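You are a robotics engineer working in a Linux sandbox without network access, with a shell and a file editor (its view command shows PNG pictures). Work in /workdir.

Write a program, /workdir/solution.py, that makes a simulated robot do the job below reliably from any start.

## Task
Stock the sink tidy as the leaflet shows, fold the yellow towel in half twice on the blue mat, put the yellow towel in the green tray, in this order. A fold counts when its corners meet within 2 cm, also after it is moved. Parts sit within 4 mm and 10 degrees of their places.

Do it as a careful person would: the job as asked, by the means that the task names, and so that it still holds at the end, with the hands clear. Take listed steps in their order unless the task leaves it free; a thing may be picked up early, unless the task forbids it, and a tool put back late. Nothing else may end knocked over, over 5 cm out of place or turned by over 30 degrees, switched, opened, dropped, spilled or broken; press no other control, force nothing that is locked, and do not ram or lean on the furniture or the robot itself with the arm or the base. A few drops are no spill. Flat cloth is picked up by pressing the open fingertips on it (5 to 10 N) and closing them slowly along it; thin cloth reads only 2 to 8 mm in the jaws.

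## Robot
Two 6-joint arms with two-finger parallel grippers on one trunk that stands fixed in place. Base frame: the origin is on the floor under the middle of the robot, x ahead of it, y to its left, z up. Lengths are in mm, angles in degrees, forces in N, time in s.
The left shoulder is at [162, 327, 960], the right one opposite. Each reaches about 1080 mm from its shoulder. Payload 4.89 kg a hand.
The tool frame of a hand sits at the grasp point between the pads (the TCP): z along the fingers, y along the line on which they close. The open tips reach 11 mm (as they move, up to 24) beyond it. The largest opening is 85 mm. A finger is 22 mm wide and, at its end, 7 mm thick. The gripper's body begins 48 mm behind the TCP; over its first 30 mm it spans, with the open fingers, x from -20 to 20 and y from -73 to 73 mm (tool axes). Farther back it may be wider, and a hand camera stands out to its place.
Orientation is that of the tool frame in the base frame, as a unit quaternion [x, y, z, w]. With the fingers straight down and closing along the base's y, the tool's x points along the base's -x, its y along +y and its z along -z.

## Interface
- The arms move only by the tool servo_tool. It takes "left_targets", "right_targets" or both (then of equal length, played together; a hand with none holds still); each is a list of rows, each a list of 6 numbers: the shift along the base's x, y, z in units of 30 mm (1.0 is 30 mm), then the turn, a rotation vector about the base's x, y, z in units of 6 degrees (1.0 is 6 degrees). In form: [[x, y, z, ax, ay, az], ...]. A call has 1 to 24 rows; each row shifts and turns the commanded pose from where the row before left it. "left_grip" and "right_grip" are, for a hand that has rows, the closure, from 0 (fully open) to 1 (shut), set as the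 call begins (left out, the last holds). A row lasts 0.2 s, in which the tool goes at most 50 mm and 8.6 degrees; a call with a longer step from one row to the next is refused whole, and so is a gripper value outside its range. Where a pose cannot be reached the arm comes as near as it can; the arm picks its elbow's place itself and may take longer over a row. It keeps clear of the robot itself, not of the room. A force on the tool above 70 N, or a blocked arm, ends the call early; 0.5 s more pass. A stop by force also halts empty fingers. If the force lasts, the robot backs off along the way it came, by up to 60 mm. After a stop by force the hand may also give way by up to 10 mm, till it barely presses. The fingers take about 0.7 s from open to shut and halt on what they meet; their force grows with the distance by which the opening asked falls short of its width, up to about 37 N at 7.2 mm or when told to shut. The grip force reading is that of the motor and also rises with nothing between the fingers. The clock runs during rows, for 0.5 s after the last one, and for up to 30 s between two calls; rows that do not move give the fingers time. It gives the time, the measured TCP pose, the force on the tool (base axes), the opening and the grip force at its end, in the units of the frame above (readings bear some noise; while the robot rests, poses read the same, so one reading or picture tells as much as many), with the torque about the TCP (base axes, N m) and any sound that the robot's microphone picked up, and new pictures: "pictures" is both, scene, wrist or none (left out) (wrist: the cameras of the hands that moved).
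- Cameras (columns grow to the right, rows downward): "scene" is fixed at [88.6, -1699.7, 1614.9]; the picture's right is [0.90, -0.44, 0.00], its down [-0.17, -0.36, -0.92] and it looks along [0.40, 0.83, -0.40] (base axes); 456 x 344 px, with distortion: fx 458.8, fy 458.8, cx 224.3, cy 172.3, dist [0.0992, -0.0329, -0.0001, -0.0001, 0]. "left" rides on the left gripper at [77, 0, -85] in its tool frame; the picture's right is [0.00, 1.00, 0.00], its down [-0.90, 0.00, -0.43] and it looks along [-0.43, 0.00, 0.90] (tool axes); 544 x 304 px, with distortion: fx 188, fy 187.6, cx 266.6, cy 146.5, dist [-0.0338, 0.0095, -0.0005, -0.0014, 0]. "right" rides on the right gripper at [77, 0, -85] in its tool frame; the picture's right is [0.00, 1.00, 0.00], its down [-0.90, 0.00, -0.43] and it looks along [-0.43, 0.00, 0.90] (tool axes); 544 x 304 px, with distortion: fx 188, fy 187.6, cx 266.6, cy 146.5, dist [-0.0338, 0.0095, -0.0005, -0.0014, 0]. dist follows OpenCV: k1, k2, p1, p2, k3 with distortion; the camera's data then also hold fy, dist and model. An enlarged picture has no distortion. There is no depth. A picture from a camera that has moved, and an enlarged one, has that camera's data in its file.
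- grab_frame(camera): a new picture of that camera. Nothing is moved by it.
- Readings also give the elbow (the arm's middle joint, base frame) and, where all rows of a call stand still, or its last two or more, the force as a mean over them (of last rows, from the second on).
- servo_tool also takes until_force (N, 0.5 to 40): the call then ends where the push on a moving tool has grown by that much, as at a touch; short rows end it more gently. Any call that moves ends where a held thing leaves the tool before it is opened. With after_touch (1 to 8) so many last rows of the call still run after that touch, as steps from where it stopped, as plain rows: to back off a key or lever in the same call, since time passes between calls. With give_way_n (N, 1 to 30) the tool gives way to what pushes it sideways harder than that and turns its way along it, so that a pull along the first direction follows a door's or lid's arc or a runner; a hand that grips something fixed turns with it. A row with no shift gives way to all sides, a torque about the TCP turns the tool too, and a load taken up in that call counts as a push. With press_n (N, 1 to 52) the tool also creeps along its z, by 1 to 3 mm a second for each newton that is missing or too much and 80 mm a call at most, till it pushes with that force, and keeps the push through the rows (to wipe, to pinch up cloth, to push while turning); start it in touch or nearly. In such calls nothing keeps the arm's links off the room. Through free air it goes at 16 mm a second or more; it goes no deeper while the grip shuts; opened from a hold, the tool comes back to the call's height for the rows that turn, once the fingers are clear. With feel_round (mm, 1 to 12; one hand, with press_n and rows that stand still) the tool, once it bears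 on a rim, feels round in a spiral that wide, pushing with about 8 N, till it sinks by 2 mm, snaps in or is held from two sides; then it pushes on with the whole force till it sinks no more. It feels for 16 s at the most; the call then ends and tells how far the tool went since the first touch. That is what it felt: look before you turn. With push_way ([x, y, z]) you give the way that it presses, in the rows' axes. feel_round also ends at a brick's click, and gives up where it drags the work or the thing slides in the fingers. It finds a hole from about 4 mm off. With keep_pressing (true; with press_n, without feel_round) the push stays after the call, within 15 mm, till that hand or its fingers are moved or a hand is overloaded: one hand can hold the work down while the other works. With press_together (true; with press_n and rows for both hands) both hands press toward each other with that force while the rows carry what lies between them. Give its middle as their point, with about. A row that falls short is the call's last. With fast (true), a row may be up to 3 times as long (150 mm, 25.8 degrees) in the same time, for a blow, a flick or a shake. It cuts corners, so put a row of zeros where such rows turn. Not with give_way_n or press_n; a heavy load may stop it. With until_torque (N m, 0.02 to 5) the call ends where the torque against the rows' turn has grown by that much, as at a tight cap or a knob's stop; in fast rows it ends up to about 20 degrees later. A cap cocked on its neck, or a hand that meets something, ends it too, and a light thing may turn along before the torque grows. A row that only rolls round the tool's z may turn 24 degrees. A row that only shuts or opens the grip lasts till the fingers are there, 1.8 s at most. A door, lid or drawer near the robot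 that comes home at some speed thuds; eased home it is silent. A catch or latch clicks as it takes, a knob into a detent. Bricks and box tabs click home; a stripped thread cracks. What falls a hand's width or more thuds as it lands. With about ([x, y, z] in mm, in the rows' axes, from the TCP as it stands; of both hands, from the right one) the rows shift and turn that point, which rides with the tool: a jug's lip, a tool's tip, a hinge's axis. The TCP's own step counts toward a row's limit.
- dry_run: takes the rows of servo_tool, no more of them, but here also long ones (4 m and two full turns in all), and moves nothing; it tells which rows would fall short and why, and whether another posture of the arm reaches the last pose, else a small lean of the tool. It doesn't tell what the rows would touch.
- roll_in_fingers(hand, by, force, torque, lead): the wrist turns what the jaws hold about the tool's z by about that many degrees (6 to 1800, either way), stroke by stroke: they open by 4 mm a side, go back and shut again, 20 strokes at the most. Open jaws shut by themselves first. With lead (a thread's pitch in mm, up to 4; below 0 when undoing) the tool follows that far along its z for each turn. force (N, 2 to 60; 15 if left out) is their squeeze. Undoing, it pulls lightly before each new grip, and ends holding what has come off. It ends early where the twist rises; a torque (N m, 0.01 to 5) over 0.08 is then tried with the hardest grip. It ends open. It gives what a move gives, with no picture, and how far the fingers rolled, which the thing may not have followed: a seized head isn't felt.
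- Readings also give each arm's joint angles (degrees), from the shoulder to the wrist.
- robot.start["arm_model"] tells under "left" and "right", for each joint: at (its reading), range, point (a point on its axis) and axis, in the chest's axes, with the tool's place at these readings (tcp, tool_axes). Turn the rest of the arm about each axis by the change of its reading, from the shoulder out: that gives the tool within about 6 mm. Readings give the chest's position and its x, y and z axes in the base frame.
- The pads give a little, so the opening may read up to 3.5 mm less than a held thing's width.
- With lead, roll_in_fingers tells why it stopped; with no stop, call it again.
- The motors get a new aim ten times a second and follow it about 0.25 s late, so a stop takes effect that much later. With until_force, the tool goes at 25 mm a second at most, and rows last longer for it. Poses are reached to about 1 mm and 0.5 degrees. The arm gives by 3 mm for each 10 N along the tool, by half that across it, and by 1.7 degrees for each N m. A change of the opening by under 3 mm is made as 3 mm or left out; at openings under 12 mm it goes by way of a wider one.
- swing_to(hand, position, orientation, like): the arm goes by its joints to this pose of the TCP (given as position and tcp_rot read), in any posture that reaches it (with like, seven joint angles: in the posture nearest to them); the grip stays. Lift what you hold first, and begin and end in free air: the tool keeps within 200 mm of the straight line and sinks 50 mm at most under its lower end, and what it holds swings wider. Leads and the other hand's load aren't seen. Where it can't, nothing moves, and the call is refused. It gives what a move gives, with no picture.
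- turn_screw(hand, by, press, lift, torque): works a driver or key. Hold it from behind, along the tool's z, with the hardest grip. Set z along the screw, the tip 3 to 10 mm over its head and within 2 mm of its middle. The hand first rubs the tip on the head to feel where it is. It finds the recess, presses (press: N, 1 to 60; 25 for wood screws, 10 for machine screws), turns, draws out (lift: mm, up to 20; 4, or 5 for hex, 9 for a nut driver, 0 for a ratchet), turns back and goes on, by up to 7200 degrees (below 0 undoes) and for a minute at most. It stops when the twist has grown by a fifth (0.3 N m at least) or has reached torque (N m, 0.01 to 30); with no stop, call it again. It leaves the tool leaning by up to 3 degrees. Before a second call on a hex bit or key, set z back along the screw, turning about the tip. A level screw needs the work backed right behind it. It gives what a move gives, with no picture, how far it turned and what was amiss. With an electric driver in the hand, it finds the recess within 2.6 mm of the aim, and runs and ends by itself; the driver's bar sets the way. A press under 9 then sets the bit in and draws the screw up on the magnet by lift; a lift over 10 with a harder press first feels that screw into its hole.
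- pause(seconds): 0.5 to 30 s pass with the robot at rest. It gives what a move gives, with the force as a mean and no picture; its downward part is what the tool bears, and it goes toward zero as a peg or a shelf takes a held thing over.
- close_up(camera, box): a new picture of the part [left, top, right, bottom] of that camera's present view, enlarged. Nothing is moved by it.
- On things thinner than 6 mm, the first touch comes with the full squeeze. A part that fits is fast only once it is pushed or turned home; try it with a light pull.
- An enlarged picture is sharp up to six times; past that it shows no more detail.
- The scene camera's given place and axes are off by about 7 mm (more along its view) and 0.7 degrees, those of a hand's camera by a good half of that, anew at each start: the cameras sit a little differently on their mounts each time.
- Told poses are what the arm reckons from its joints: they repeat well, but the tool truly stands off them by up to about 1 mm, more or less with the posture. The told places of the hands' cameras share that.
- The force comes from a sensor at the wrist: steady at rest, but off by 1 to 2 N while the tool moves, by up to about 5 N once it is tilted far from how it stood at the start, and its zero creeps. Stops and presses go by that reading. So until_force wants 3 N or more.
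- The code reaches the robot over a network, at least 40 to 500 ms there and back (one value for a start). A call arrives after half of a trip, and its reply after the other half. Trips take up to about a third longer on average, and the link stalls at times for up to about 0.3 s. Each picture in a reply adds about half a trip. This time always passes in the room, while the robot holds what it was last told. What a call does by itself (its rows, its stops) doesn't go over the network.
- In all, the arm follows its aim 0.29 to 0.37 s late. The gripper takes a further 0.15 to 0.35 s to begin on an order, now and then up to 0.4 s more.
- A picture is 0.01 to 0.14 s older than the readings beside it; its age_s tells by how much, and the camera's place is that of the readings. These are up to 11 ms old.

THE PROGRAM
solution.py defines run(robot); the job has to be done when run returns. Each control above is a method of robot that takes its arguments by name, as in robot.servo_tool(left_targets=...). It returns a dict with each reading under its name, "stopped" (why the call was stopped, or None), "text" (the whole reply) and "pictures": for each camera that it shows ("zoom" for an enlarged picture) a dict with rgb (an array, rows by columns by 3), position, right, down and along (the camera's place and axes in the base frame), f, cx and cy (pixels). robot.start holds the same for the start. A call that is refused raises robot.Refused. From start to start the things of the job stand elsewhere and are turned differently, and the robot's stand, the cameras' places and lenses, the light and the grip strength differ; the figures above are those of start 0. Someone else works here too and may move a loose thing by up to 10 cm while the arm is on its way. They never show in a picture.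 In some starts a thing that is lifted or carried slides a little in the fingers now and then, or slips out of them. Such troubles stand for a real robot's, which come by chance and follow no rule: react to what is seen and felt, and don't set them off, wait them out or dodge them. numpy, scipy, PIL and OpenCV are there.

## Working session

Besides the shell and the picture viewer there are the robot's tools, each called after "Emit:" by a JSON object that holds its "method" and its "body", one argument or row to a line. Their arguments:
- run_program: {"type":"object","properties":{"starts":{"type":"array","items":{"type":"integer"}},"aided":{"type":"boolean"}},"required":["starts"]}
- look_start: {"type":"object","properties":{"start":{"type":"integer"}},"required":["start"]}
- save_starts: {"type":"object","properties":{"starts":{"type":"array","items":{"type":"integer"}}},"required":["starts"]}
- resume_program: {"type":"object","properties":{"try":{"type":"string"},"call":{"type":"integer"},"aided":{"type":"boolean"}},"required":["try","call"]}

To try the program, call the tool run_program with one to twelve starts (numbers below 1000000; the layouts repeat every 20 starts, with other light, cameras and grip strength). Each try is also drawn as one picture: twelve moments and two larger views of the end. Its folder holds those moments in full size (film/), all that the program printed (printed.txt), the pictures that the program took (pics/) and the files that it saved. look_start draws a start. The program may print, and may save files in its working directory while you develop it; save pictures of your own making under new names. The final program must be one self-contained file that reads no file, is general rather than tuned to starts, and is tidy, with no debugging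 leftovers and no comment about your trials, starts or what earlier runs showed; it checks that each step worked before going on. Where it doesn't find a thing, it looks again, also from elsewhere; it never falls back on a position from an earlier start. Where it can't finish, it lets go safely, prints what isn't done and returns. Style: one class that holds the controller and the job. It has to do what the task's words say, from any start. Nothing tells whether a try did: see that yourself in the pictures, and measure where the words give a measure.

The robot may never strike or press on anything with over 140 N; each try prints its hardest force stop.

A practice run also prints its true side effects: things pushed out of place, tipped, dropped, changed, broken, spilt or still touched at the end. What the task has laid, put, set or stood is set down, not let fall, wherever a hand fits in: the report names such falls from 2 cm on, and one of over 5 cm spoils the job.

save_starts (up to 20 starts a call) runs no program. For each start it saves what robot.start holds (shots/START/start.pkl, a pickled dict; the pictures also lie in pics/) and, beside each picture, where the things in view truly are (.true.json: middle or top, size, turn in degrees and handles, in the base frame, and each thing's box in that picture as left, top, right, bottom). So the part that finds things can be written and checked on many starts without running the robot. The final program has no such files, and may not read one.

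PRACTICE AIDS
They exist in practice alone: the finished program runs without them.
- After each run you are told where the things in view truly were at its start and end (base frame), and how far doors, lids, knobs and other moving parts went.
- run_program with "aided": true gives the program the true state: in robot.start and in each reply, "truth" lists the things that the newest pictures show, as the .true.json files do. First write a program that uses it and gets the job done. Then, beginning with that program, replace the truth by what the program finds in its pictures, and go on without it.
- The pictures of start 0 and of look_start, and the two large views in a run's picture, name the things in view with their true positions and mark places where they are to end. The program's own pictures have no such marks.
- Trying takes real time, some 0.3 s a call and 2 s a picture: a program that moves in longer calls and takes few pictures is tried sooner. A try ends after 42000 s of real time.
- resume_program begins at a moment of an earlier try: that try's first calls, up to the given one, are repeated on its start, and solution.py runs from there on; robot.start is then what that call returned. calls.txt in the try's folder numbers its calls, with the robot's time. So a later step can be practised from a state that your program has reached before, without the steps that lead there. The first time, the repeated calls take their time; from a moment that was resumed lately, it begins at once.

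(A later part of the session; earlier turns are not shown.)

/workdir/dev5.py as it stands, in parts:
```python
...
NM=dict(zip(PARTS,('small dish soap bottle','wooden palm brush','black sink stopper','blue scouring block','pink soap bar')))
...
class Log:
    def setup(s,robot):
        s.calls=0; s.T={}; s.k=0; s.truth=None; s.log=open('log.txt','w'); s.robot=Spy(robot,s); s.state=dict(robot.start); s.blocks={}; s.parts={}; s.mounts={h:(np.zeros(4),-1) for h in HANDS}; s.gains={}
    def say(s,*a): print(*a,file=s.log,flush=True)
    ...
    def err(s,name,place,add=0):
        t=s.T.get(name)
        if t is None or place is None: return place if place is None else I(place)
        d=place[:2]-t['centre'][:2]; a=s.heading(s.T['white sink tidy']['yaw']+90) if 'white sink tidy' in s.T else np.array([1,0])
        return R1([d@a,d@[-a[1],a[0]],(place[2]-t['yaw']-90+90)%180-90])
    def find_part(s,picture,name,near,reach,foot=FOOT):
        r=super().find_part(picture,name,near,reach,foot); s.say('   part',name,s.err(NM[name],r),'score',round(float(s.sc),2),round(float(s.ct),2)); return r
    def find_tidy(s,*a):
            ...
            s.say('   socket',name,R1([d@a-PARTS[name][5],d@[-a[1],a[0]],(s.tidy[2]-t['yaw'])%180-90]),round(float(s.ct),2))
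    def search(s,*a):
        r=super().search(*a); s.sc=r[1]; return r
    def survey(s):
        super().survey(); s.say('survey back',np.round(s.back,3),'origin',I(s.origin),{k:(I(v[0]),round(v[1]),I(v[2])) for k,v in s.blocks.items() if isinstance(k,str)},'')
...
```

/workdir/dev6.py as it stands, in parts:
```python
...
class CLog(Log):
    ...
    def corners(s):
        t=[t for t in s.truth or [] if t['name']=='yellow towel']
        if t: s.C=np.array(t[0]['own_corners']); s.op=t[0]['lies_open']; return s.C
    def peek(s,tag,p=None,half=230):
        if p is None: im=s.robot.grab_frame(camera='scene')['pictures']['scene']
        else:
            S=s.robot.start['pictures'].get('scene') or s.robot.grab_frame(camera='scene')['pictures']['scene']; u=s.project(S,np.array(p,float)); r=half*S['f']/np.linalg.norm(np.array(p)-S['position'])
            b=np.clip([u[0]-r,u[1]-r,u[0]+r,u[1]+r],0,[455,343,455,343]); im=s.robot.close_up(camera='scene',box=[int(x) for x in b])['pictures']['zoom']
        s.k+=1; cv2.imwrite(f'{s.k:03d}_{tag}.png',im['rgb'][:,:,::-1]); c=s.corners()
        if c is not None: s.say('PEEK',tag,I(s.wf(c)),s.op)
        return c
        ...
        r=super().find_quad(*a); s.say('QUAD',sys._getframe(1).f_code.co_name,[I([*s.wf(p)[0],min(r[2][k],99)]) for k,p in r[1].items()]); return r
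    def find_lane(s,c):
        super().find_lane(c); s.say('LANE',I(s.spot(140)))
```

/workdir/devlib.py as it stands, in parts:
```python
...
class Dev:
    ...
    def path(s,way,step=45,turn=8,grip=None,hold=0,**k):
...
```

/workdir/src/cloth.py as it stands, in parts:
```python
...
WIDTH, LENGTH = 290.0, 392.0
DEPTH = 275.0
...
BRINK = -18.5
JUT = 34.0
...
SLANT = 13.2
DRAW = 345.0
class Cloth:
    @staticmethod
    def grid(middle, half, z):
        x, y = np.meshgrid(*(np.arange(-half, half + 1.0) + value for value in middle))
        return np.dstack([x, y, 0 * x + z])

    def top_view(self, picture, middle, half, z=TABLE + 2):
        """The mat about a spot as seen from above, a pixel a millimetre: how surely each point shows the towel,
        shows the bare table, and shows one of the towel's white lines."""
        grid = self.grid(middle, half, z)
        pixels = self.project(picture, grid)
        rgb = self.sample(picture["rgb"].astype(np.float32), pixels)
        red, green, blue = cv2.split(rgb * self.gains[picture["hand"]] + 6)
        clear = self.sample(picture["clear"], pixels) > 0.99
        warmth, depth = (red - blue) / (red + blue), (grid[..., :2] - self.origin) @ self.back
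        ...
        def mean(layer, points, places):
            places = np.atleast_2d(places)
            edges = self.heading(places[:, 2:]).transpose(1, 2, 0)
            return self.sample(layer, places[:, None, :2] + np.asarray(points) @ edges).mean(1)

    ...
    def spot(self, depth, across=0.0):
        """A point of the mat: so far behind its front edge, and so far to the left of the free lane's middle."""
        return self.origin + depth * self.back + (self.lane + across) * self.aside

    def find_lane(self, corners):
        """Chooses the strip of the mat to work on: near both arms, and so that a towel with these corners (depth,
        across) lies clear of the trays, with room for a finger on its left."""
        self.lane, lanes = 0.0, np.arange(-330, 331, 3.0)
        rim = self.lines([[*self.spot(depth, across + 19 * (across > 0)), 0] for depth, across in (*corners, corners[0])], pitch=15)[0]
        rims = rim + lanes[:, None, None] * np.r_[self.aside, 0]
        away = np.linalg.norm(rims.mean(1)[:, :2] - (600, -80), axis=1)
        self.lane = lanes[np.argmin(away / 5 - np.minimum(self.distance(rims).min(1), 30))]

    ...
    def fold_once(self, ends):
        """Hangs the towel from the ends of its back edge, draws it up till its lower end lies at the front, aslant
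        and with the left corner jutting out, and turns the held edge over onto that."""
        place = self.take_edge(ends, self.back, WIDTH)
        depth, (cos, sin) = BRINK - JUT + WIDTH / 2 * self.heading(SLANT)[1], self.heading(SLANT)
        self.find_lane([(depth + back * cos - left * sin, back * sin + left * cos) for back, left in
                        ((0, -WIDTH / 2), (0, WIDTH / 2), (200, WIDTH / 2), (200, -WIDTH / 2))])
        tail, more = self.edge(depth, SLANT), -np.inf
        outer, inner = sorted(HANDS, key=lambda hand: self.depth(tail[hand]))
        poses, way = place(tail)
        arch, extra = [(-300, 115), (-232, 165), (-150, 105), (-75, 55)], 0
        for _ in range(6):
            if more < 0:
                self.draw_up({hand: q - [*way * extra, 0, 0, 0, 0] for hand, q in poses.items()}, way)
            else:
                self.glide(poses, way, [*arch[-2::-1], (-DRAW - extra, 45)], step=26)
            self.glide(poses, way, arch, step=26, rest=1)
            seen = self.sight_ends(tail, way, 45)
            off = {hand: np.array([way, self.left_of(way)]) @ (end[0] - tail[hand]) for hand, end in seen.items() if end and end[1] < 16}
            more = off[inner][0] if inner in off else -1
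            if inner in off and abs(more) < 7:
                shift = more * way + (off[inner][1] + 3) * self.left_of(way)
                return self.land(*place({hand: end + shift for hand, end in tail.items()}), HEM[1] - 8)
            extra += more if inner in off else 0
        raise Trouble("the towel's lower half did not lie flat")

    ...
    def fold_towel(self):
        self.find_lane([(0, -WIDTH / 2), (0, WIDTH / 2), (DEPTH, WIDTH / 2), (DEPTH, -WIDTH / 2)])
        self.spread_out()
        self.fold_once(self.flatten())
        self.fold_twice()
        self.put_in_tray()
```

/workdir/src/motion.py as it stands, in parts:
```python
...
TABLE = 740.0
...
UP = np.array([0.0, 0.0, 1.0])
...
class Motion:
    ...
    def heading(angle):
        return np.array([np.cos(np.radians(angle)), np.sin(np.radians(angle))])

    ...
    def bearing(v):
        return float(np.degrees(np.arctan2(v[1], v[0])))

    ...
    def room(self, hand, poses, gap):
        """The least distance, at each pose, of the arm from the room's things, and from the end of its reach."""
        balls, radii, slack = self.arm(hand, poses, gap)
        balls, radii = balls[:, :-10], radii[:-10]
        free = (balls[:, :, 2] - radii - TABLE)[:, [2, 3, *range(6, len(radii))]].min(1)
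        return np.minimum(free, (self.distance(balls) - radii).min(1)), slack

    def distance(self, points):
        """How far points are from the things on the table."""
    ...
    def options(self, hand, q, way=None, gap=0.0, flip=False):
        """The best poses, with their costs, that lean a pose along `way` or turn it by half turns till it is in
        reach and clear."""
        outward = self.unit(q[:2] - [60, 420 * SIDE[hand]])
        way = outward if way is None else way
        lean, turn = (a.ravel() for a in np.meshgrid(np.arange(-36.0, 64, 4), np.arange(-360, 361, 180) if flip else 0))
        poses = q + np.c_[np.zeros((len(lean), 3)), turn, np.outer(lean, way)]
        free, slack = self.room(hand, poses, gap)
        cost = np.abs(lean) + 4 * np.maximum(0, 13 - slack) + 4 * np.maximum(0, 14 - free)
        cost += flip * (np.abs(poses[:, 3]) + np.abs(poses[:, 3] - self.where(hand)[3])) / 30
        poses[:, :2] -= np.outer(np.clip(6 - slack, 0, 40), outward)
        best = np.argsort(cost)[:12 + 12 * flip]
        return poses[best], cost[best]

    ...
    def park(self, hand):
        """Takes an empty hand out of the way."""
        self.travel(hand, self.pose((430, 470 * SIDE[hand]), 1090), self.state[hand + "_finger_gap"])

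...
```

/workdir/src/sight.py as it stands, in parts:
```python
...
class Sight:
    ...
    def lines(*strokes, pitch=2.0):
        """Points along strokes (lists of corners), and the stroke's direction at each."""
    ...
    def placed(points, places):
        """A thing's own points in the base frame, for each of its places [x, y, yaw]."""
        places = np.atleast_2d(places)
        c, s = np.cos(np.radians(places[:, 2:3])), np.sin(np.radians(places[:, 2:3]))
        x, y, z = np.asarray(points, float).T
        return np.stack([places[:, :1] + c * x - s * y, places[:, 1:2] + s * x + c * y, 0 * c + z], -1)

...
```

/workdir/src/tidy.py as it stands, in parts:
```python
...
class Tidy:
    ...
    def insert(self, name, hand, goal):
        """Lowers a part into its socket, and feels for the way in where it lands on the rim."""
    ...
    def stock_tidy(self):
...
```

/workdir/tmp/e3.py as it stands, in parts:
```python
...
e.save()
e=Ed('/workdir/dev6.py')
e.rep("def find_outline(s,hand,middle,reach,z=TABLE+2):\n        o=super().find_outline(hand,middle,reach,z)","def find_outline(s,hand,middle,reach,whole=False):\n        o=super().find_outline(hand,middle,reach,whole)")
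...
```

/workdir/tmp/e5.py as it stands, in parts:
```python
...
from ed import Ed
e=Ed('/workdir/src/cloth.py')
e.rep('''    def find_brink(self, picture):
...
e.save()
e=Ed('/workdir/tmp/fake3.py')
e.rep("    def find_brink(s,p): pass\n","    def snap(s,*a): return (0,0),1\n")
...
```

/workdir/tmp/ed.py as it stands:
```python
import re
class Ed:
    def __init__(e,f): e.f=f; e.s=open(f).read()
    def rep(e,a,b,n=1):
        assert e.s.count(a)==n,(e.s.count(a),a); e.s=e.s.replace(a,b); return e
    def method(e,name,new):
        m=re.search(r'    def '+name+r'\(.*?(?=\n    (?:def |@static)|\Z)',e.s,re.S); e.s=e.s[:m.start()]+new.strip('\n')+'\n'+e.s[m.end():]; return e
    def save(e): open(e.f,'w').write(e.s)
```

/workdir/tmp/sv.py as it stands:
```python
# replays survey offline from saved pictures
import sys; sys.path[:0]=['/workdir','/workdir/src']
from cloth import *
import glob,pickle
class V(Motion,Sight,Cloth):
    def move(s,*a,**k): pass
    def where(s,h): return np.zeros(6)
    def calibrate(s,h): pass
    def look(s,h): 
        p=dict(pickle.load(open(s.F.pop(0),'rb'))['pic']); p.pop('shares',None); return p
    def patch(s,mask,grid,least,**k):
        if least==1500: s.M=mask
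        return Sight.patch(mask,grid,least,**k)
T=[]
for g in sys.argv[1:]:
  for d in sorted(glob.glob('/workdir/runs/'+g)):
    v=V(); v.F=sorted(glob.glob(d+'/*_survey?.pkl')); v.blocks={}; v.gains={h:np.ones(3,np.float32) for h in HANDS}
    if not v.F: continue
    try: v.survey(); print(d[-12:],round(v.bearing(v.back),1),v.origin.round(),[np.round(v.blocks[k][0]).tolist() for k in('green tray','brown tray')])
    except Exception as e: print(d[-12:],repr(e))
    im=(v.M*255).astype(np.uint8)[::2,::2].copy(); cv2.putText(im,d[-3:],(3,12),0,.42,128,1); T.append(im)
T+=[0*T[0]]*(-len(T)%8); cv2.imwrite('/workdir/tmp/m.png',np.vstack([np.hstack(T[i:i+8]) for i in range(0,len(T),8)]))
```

```bash
cd /workdir; sed -i "s/v.gains={h:np.ones(3,np.float32) for h in HANDS}/v.gains={}/; s/p=dict(pickle.load(open(s.F.pop(0),'rb'))\['pic'\]);/D=pickle.load(open(s.F.pop(0),'rb')); s.state=D['state']; p=dict(D['pic']);/" tmp/sv.py; python3 tmp/sv.py '061_*' '060_*' '05[5-9]_*' 2>&1 | grep -E "295|Trouble|Error" ; python3 tmp/sv.py '061_*' | cut -c1-90; sed -n 1,80p tmp/fake3.py | cut -c1-250
```

```text
061_start295 -0.0 [616. -60.] [[884.0, -307.0], [808.0, 260.0]]
061_start280 -0.0 [ 624. -162.] [[837.0, -456.0], [866.0, 163.0]]
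061_start281 -0.0 [ 624. -164.] [[809.0, -456.0], [864.0, 166.0]]
061_start282 -0.0 [ 624. -166.] [[804.0, -418.0], [859.0, 184.0]]
061_start283 90.0 [ 722. -228.] [[1025.0, 15.0], [389.0, -70.0]]
061_start285 0.3 [ 621. -268.] [[821.0, -538.0], [835.0, 69.0]]
061_start286 90.0 [ 722. -228.] [[970.0, -42.0], [373.0, 6.0]]
061_start287 -0.0 [ 620. -164.] [[924.0, -432.0], [802.0, 168.0]]
061_start291 0.4 [ 625. -165.] [[802.0, -417.0], [828.0, 156.0]]
061_start293 -0.0 [ 624. -164.] [[803.0, -419.0], [808.0, 170.0]]
061_start295 -0.0 [616. -60.] [[884.0, -307.0], [808.0, 260.0]]
061_start296 -0.0 [ 624. -262.] [[819.0, -528.0], [839.0, 75.0]]
061_start298 90.0 [ 726. -228.] [[1034.0, -1.0], [383.0, -11.0]]
# kinematic check of the cloth pipeline
import sys; sys.path[:0]=['/workdir','/workdir/src']
from cloth import *
import pickle,os
LAY=pickle.load(open('/workdir/tmp/layouts.pkl','rb'))
I=lambda a: np.round(a).astype(int).tolist()
class F(Motion,Sight,Cloth):
    def __init__(s,n,var=0):
        L=s.L=LAY[n]; s.var=var; short=n in(3,6,18); t=L['white sink tidy']; c=np.array(t['centre'][:2]); side=-s.heading(t['yaw']); g=L['linen tray']
        s.C=np.array(L['yellow towel']['own_corners'])
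        s.back=np.array([0,1.]) if short else np.array([1.,0]); s.aside=np.array([-s.back[1],s.back[0]]); s.origin=np.array([715,-230.]) if short else np.array([620,L['yellow towel']['centre'][1]+13])
        s.blocks={'brown tray':(c+side*50,t['yaw'],(190,330),752),'tidy':(c,t['yaw'],(64,282),790),'brush':(c+s.heading(t['yaw']+90)*46,t['yaw'],(47,47),812),'bottle':(c+s.heading(t['yaw']+90)*110,t['yaw'],(46,46),880),'green tray':(np.array(g['top']
        for k,(d,h) in enumerate(((425,60),(450,120),(480,190),(510,270))): s.blocks[k]=(s.origin+s.back*(d+150),s.bearing(s.back),(300,1200),TABLE+h)
        s.Q={h:s.pose((430,470*SIDE[h]),1090) for h in HANDS}; s.state={h+k:v for h in HANDS for k,v in (('_finger_gap',3),('_grasp_force',30),('_ft_force',[0,0,0]),('_wrist_torque',[0,0,0]))}; s.bad=[]; s.t=0; s.nc=0; s.no=0; s.all=[]
    def where(s,h): return s.Q[h].copy()
    def servo(s,**k):
        s.t+=0.8+0.2*max(len(v) for v in k.values() if isinstance(v,list))
        for h in HANDS:
            if h+'_targets' in k:
                r=np.sum(k[h+'_targets'],0); s.Q[h]=s.Q[h]+[*(r[:3]*30+TIP*np.radians(6)*np.array([-r[4],r[3],0])),0,-r[4]*6,r[3]*6]
                s.state[h+'_ft_force']=[0,0,10*('press_n' in k)]
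        return {'stopped':None}
    def move(s,ways,step=46,gap=None,rest=0,until_force=None,**k):
        if until_force: ways={h:[s.Q[h]+(w[0]-s.Q[h])*.55] for h,w in ways.items()}
        P=s.spread(ways,step); n=len(next(iter(P.values()))); g=gap if gap is not None else 30; s.t+=0.2*(n+rest)+0.6
        w=[(h[0],I([x.min() for x in s.room(h,P[h],g)])) for h in P]; ap=s.apart(*[P[h] if h in P else np.repeat(s.where(h)[None],n,0) for h in HANDS],g).min()
        f=sys._getframe(1); who=[]
        while f.f_code.co_name!='fold_towel': who.append(f.f_code.co_name); f=f.f_back
        why=[]
        for h in P:
            B,R,_=s.arm(h,P[h],g); keep=s.blocks
            for k in keep:
                s.blocks={k:keep[k]}; d=(s.distance(B[:,:-10])-R[:-10]).min(0)
                if d.min()<3: why.append((h[0],k,int(d.argmin())))
            s.blocks=keep
        rec=('/'.join(who[::-1][-3:]),{h[0]:I(ways[h][-1]) for h in ways},[x[1] for x in w],round(ap),why); s.all.append(rec)
        if (min(min(x[1]) for x in w)<3 and not(who[0]=='scoop' and not why and w[0][1][1]>3)) or ap<5: s.bad.append(rec)
        for h in ways: s.Q[h]=np.array(ways[h][-1]); s.state[h+'_ft_force']=[0,0,0]
    def look(s,*a,**k): return None
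    def calibrate(s,h): pass
    variant=dict(turn=-45,nest=3,depth=20,short=0,sag=45,drag=45)
    def snap(s,*a): return (0,0),1
    def lies_at(s,*a): return False
    def look_down(s,*a): return None
    def find_corners(s,p,m,half):
        b=s.bearing(s.back); return [(1.7,np.r_[s.C[1,:2],b+161,b+249])]
    def tips_of(s,*a): return [(s.C[0,:2],s.bearing(s.back)+4,60)] 
    def shove(s,hand,point,shift):
        super().shove(hand,point,shift); c,n=s.heading(-13); s.P=(s.P-point)@np.array([[c,n],[-n,c]])+point+shift; s.P+=s.back*(-52-s.depth(s.P[0]))

    def find_outline(s,hand,m,reach,whole=0):
        f=sys._getframe(2); who=f.f_code.co_name; s.no+=1
        box=lambda lo,hi,r,l: np.array([s.spot(*p) for p in ((lo,r),(lo,l),(hi,l),(hi,r))])
        if who=='flatten':
            s.nc+=1; s.P=box(0,225,-145,145) if s.nc>1 or not s.var else box(0,225,-145,115)
            if s.nc==2: s.P=box(70,300,-145,145)
        elif who=='jut_out' and f.f_locals['_']==0 if who=='jut_out' and isinstance(f.f_locals.get('_'),int) else False:
            c,n=s.heading(SLANT); s.P=np.array([s.spot(*p) for p in np.array([(0,-145),(0,145*(f.f_locals['side']>0)),(200,145*(f.f_locals['side']>0)),(200,-145)])@np.array([[c,n],[-n,c]])+[-19.5,0]])
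        elif who!='jut_out': s.P=box(0,200,0,140)
        r=s.lines(s.P[[0,1,2,3,0]],pitch=1)[0]
        if who=='jut_out': s.clear=getattr(s,'clear',[])+[round(s.distance(np.c_[r,np.full(len(r),742)]).min())]
        return r

    pass

    def find_end(s,hand,near,*a): return near,0

    def find_tip(s,hand,near,way,reach=40,chord=22):
        if chord==30: return s.tips_of()[0]
        d,a,f=[(110,-80,60),(160,-90,95),(70,-50,20),(150,-55,130)][s.var]
        return (s.spot(d,a),s.bearing(s.back)+f,90) if reach in(82,25) else (near,0,90)
    def find_tray(s,hand): s.look_over(hand,s.blocks['green tray'][0],280)
if __name__=='__main__':
  for a in sys.argv[1:]:
    n,var=map(int,(a+':0').split(':')[:2]); d=F(n,var); d.fold_towel()
    strip=np.array([[*d.spot(x,y),0] for x in range(0,301,25) for y in (-145,145)])
    if 1: print(a,'lane',I(d.spot(140)),'free',round(d.distance(strip).min()),'t',round(d.t),d.clear,round(d.plan_carry('right',-1)[0]))
    for b in (d.all if a.endswith(':v') else d.bad): print('    ',*b)
```

```bash
cd /workdir; cat > tmp/e1.py <<'E'
import sys; sys.path.insert(0,'/workdir/tmp')
from ed import Ed
e=Ed('/workdir/src/motion.py')
e.rep('''        way = outward if way is None else way
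        lean, turn = (a.ravel() for a in np.meshgrid(np.arange(-36.0, 64, 4), np.arange(-360, 361, 180) if flip else 0))
        poses = q + np.c_[np.zeros((len(lean), 3)), turn, np.outer(lean, way)]
        free, slack = self.room(hand, poses, gap)
        cost = np.abs(lean) + ''','''        way, tilts = (outward, (0, -12, 12, -24, 24)) if way is None else (way, 0)
        lean, tilt, turn = (a.ravel() for a in np.meshgrid(np.arange(-36.0, 64, 4), tilts, np.arange(-360, 361, 180) if flip else 0))
        poses = q + np.c_[np.zeros((len(lean), 3)), turn, np.outer(lean, way) + np.outer(tilt, self.left_of(way))]
        free, slack = self.room(hand, poses, gap)
        cost = np.abs(lean) + 1.3 * np.abs(tilt) + ''').rep('[:12 + 12 * flip]','[:24]')
e.rep('''    @staticmethod
    def pose(''','''    @staticmethod
    def left_of(way):
        return np.array([-way[1], way[0]])

    @staticmethod
    def pose(''').rep('''that lean a pose along `way` or turn it by half turns till it is in
        reach and clear.''','''that lean a pose (along `way`, if one is given) or turn it by half turns
        till it is in reach and clear.''').save()
e=Ed('/workdir/src/cloth.py')
e.rep('''    @staticmethod
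    def left_of(way):
        return np.array([-way[1], way[0]])

''','')
e.method('find_lane','''
    def find_lane(self, corners, depth=0.0, slant=0.0):
        """Chooses the strip of the mat to work on: near both arms, and so that an outline with these corners (back,
        left, up), turned and set so far back, is clear of the trays and what stands on them."""
        self.lane, lanes = 0.0, np.arange(-330, 331, 3.0)
        rim = self.placed(self.lines([*corners, corners[0]], pitch=15)[0], [*self.spot(depth), self.bearing(self.back) + slant])
        rims = rim + TABLE * UP + lanes[:, None, None] * np.r_[self.aside, 0]
        away = np.linalg.norm(rims.mean(1)[:, :2] - (600, -80), axis=1)
        self.lane = lanes[np.argmin(away / 5 - np.minimum(self.distance(rims).min(1), 30))]
''')
e.rep('''        depth, (cos, sin) = BRINK - JUT + WIDTH / 2 * self.heading(SLANT)[1], self.heading(SLANT)
        self.find_lane([(depth + back * cos - left * sin, back * sin + left * cos) for back, left in
                        ((0, -WIDTH / 2), (0, WIDTH / 2), (200, WIDTH / 2), (200, -WIDTH / 2))])
''','''        depth, half = BRINK - JUT + WIDTH / 2 * self.heading(SLANT)[1], WIDTH / 2
        self.find_lane([(0, -half, 0), (0, half + 19, 0), (200, half + 19, 0), (200, half, 0), (DRAW + 10, half, 45),
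                        (DRAW + 10, -half, 45), (200, -half, 0)], depth, SLANT)
''')
e.rep('self.find_lane([(0, -WIDTH / 2), (0, WIDTH / 2), (DEPTH, WIDTH / 2), (DEPTH, -WIDTH / 2)])','self.find_lane([(0, -WIDTH / 2, 0), (0, WIDTH / 2 + 12, 0), (DEPTH, WIDTH / 2 + 12, 0), (DEPTH, -WIDTH / 2, 0)])')
e.save()
e=Ed('/workdir/tmp/fake3.py')
e.rep("(64,282),790)","(64,282),766),'soap':(c-s.heading(t['yaw']+90)*88,t['yaw'],(48,80),793)").rep("g=gap if gap is not None else 30","g=gap if gap is not None else 4 if sys._getframe(2).f_code.co_name=='glide' else 30").save()
Ed('/workdir/dev6.py').rep("def find_lane(s,c):\n        super().find_lane(c)","def find_lane(s,*c):\n        super().find_lane(*c)").save()
E
python3 tmp/e1.py; time python3 tmp/fake3.py $(seq 0 19) 2>&1 | cut -c1-200
```

```text
0 lane [760, -180] free -7 t 197 [49, 67, 88] 58
1 lane [760, -170] free 12 t 197 [50, 77, 90] 52
2 lane [760, -149] free 9 t 197 [20, 20, 68] 30
3 lane [721, -90] free 13 t 191 [47, 98, 122] 144
     take_first/hover/travel {'l': [657, 87, 823, 70, 4, 7]} [[-1, 202]] 21 [('l', 3, 0)]
     look_over/park/travel {'r': [430, -470, 1090, 0, 0, 0]} [[145, 63]] -4 []
     look_over/park/travel {'l': [430, 470, 1090, 0, 0, 0]} [[0, 14]] 25 [('l', 3, 0)]
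4 lane [760, -227] free 46 t 197 [48, 68, 94] 36
5 lane [760, -252] free -7 t 198 [17, 17, 49] 12
6 lane [706, -90] free 6 t 189 [17, 17, 64] 124
     take_first/hover/travel {'l': [657, 87, 823, 70, 4, 7]} [[-1, 202]] 21 [('l', 3, 0)]
     look_over/park/travel {'r': [430, -470, 1090, 0, 0, 0]} [[82, 100]] -1 []
     look_over/park/travel {'l': [430, 470, 1090, 0, 0, 0]} [[0, 27]] 27 [('l', 3, 0)]
7 lane [760, -176] free 3 t 203 [55, 82, 102] 238
8 lane [760, -182] free 78 t 198 [49, 140, 161] 60
9 lane [760, -127] free 99 t 197 [65, 124, 158] 38
10 lane [760, -217] free 85 t 197 [49, 108, 151] 32
11 lane [760, -153] free -12 t 196 [0, 0, 43] 22
12 lane [760, -130] free -7 t 202 [29, 29, 56] 200
13 lane [760, -144] free -9 t 197 [8, 8, 46] 16
14 lane [760, -128] free 23 t 197 [62, 62, 83] 42
15 lane [760, -52] free -31 t 201 [0, 0, 36] 192
     land/release/follow {'l': [647, -196, 830, 13, 0, 0], 'r': [810, -158, 830, 13, -11, -4]} [[68, 65], [-8, 45]] 21 [('r', 'green tray', 4)]
16 lane [760, -273] free 3 t 198 [28, 28, 70] 40
17 lane [760, -127] free 5 t 197 [46, 46, 65] 42
18 lane [715, -90] free 34 t 190 [48, 61, 81] 114
     take_first/hover/travel {'l': [657, 87, 823, 70, 4, 7]} [[-1, 202]] 21 [('l', 3, 0)]
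     look_over/park/travel {'r': [430, -470, 1090, 0, 0, 0]} [[135, 91]] -2 []
     look_over/park/travel {'l': [430, 470, 1090, 0, 0, 0]} [[0, 20]] 27 [('l', 3, 0)]
19 lane [760, -128] free 19 t 197 [64, 64, 85] 44
real	1m0.157s
user	0m56.349s
sys	0m3.566s
```

```bash
cd /workdir; cat > tmp/e1.py <<'E'
import sys; sys.path.insert(0,'/workdir/tmp')
from ed import Ed
e=Ed('/workdir/dev5.py')
e.rep("""    def search(s,*a):
        r=super().search(*a); s.sc=r[1]; return r
""","").rep("s.err(NM[name],r),'score',round(float(s.sc),2),round(float(s.ct),2)","s.err(NM[name],r),'merit',round(float(s.merit),2)").rep("r),'score',round(float(s.sc),2),round","r),'score',round").save()
E
python3 tmp/e1.py; cat > solution.py <<'E'
import sys; sys.path.insert(0,'/workdir')
from dev6 import *
class Job(CLog,Motion,Sight,Tidy,Cloth): pass
def run(robot):
    j=Job(); j.setup(robot)
    j.survey()
    try: j.stock_tidy()
    except Exception as e:
        j.say('FAIL',repr(e)[:80],traceback.format_exc()[-900:]); print('FAIL',repr(e)[:90]); j.park('left')
    try: j.fold_towel()
    except Exception as e:
        j.say('FAIL',repr(e)[:80],traceback.format_exc()[-900:]); print('FAIL',repr(e)[:90])
    j.peek('end')
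E
python3 -c "
import solution"
```

```text
(no output)
```

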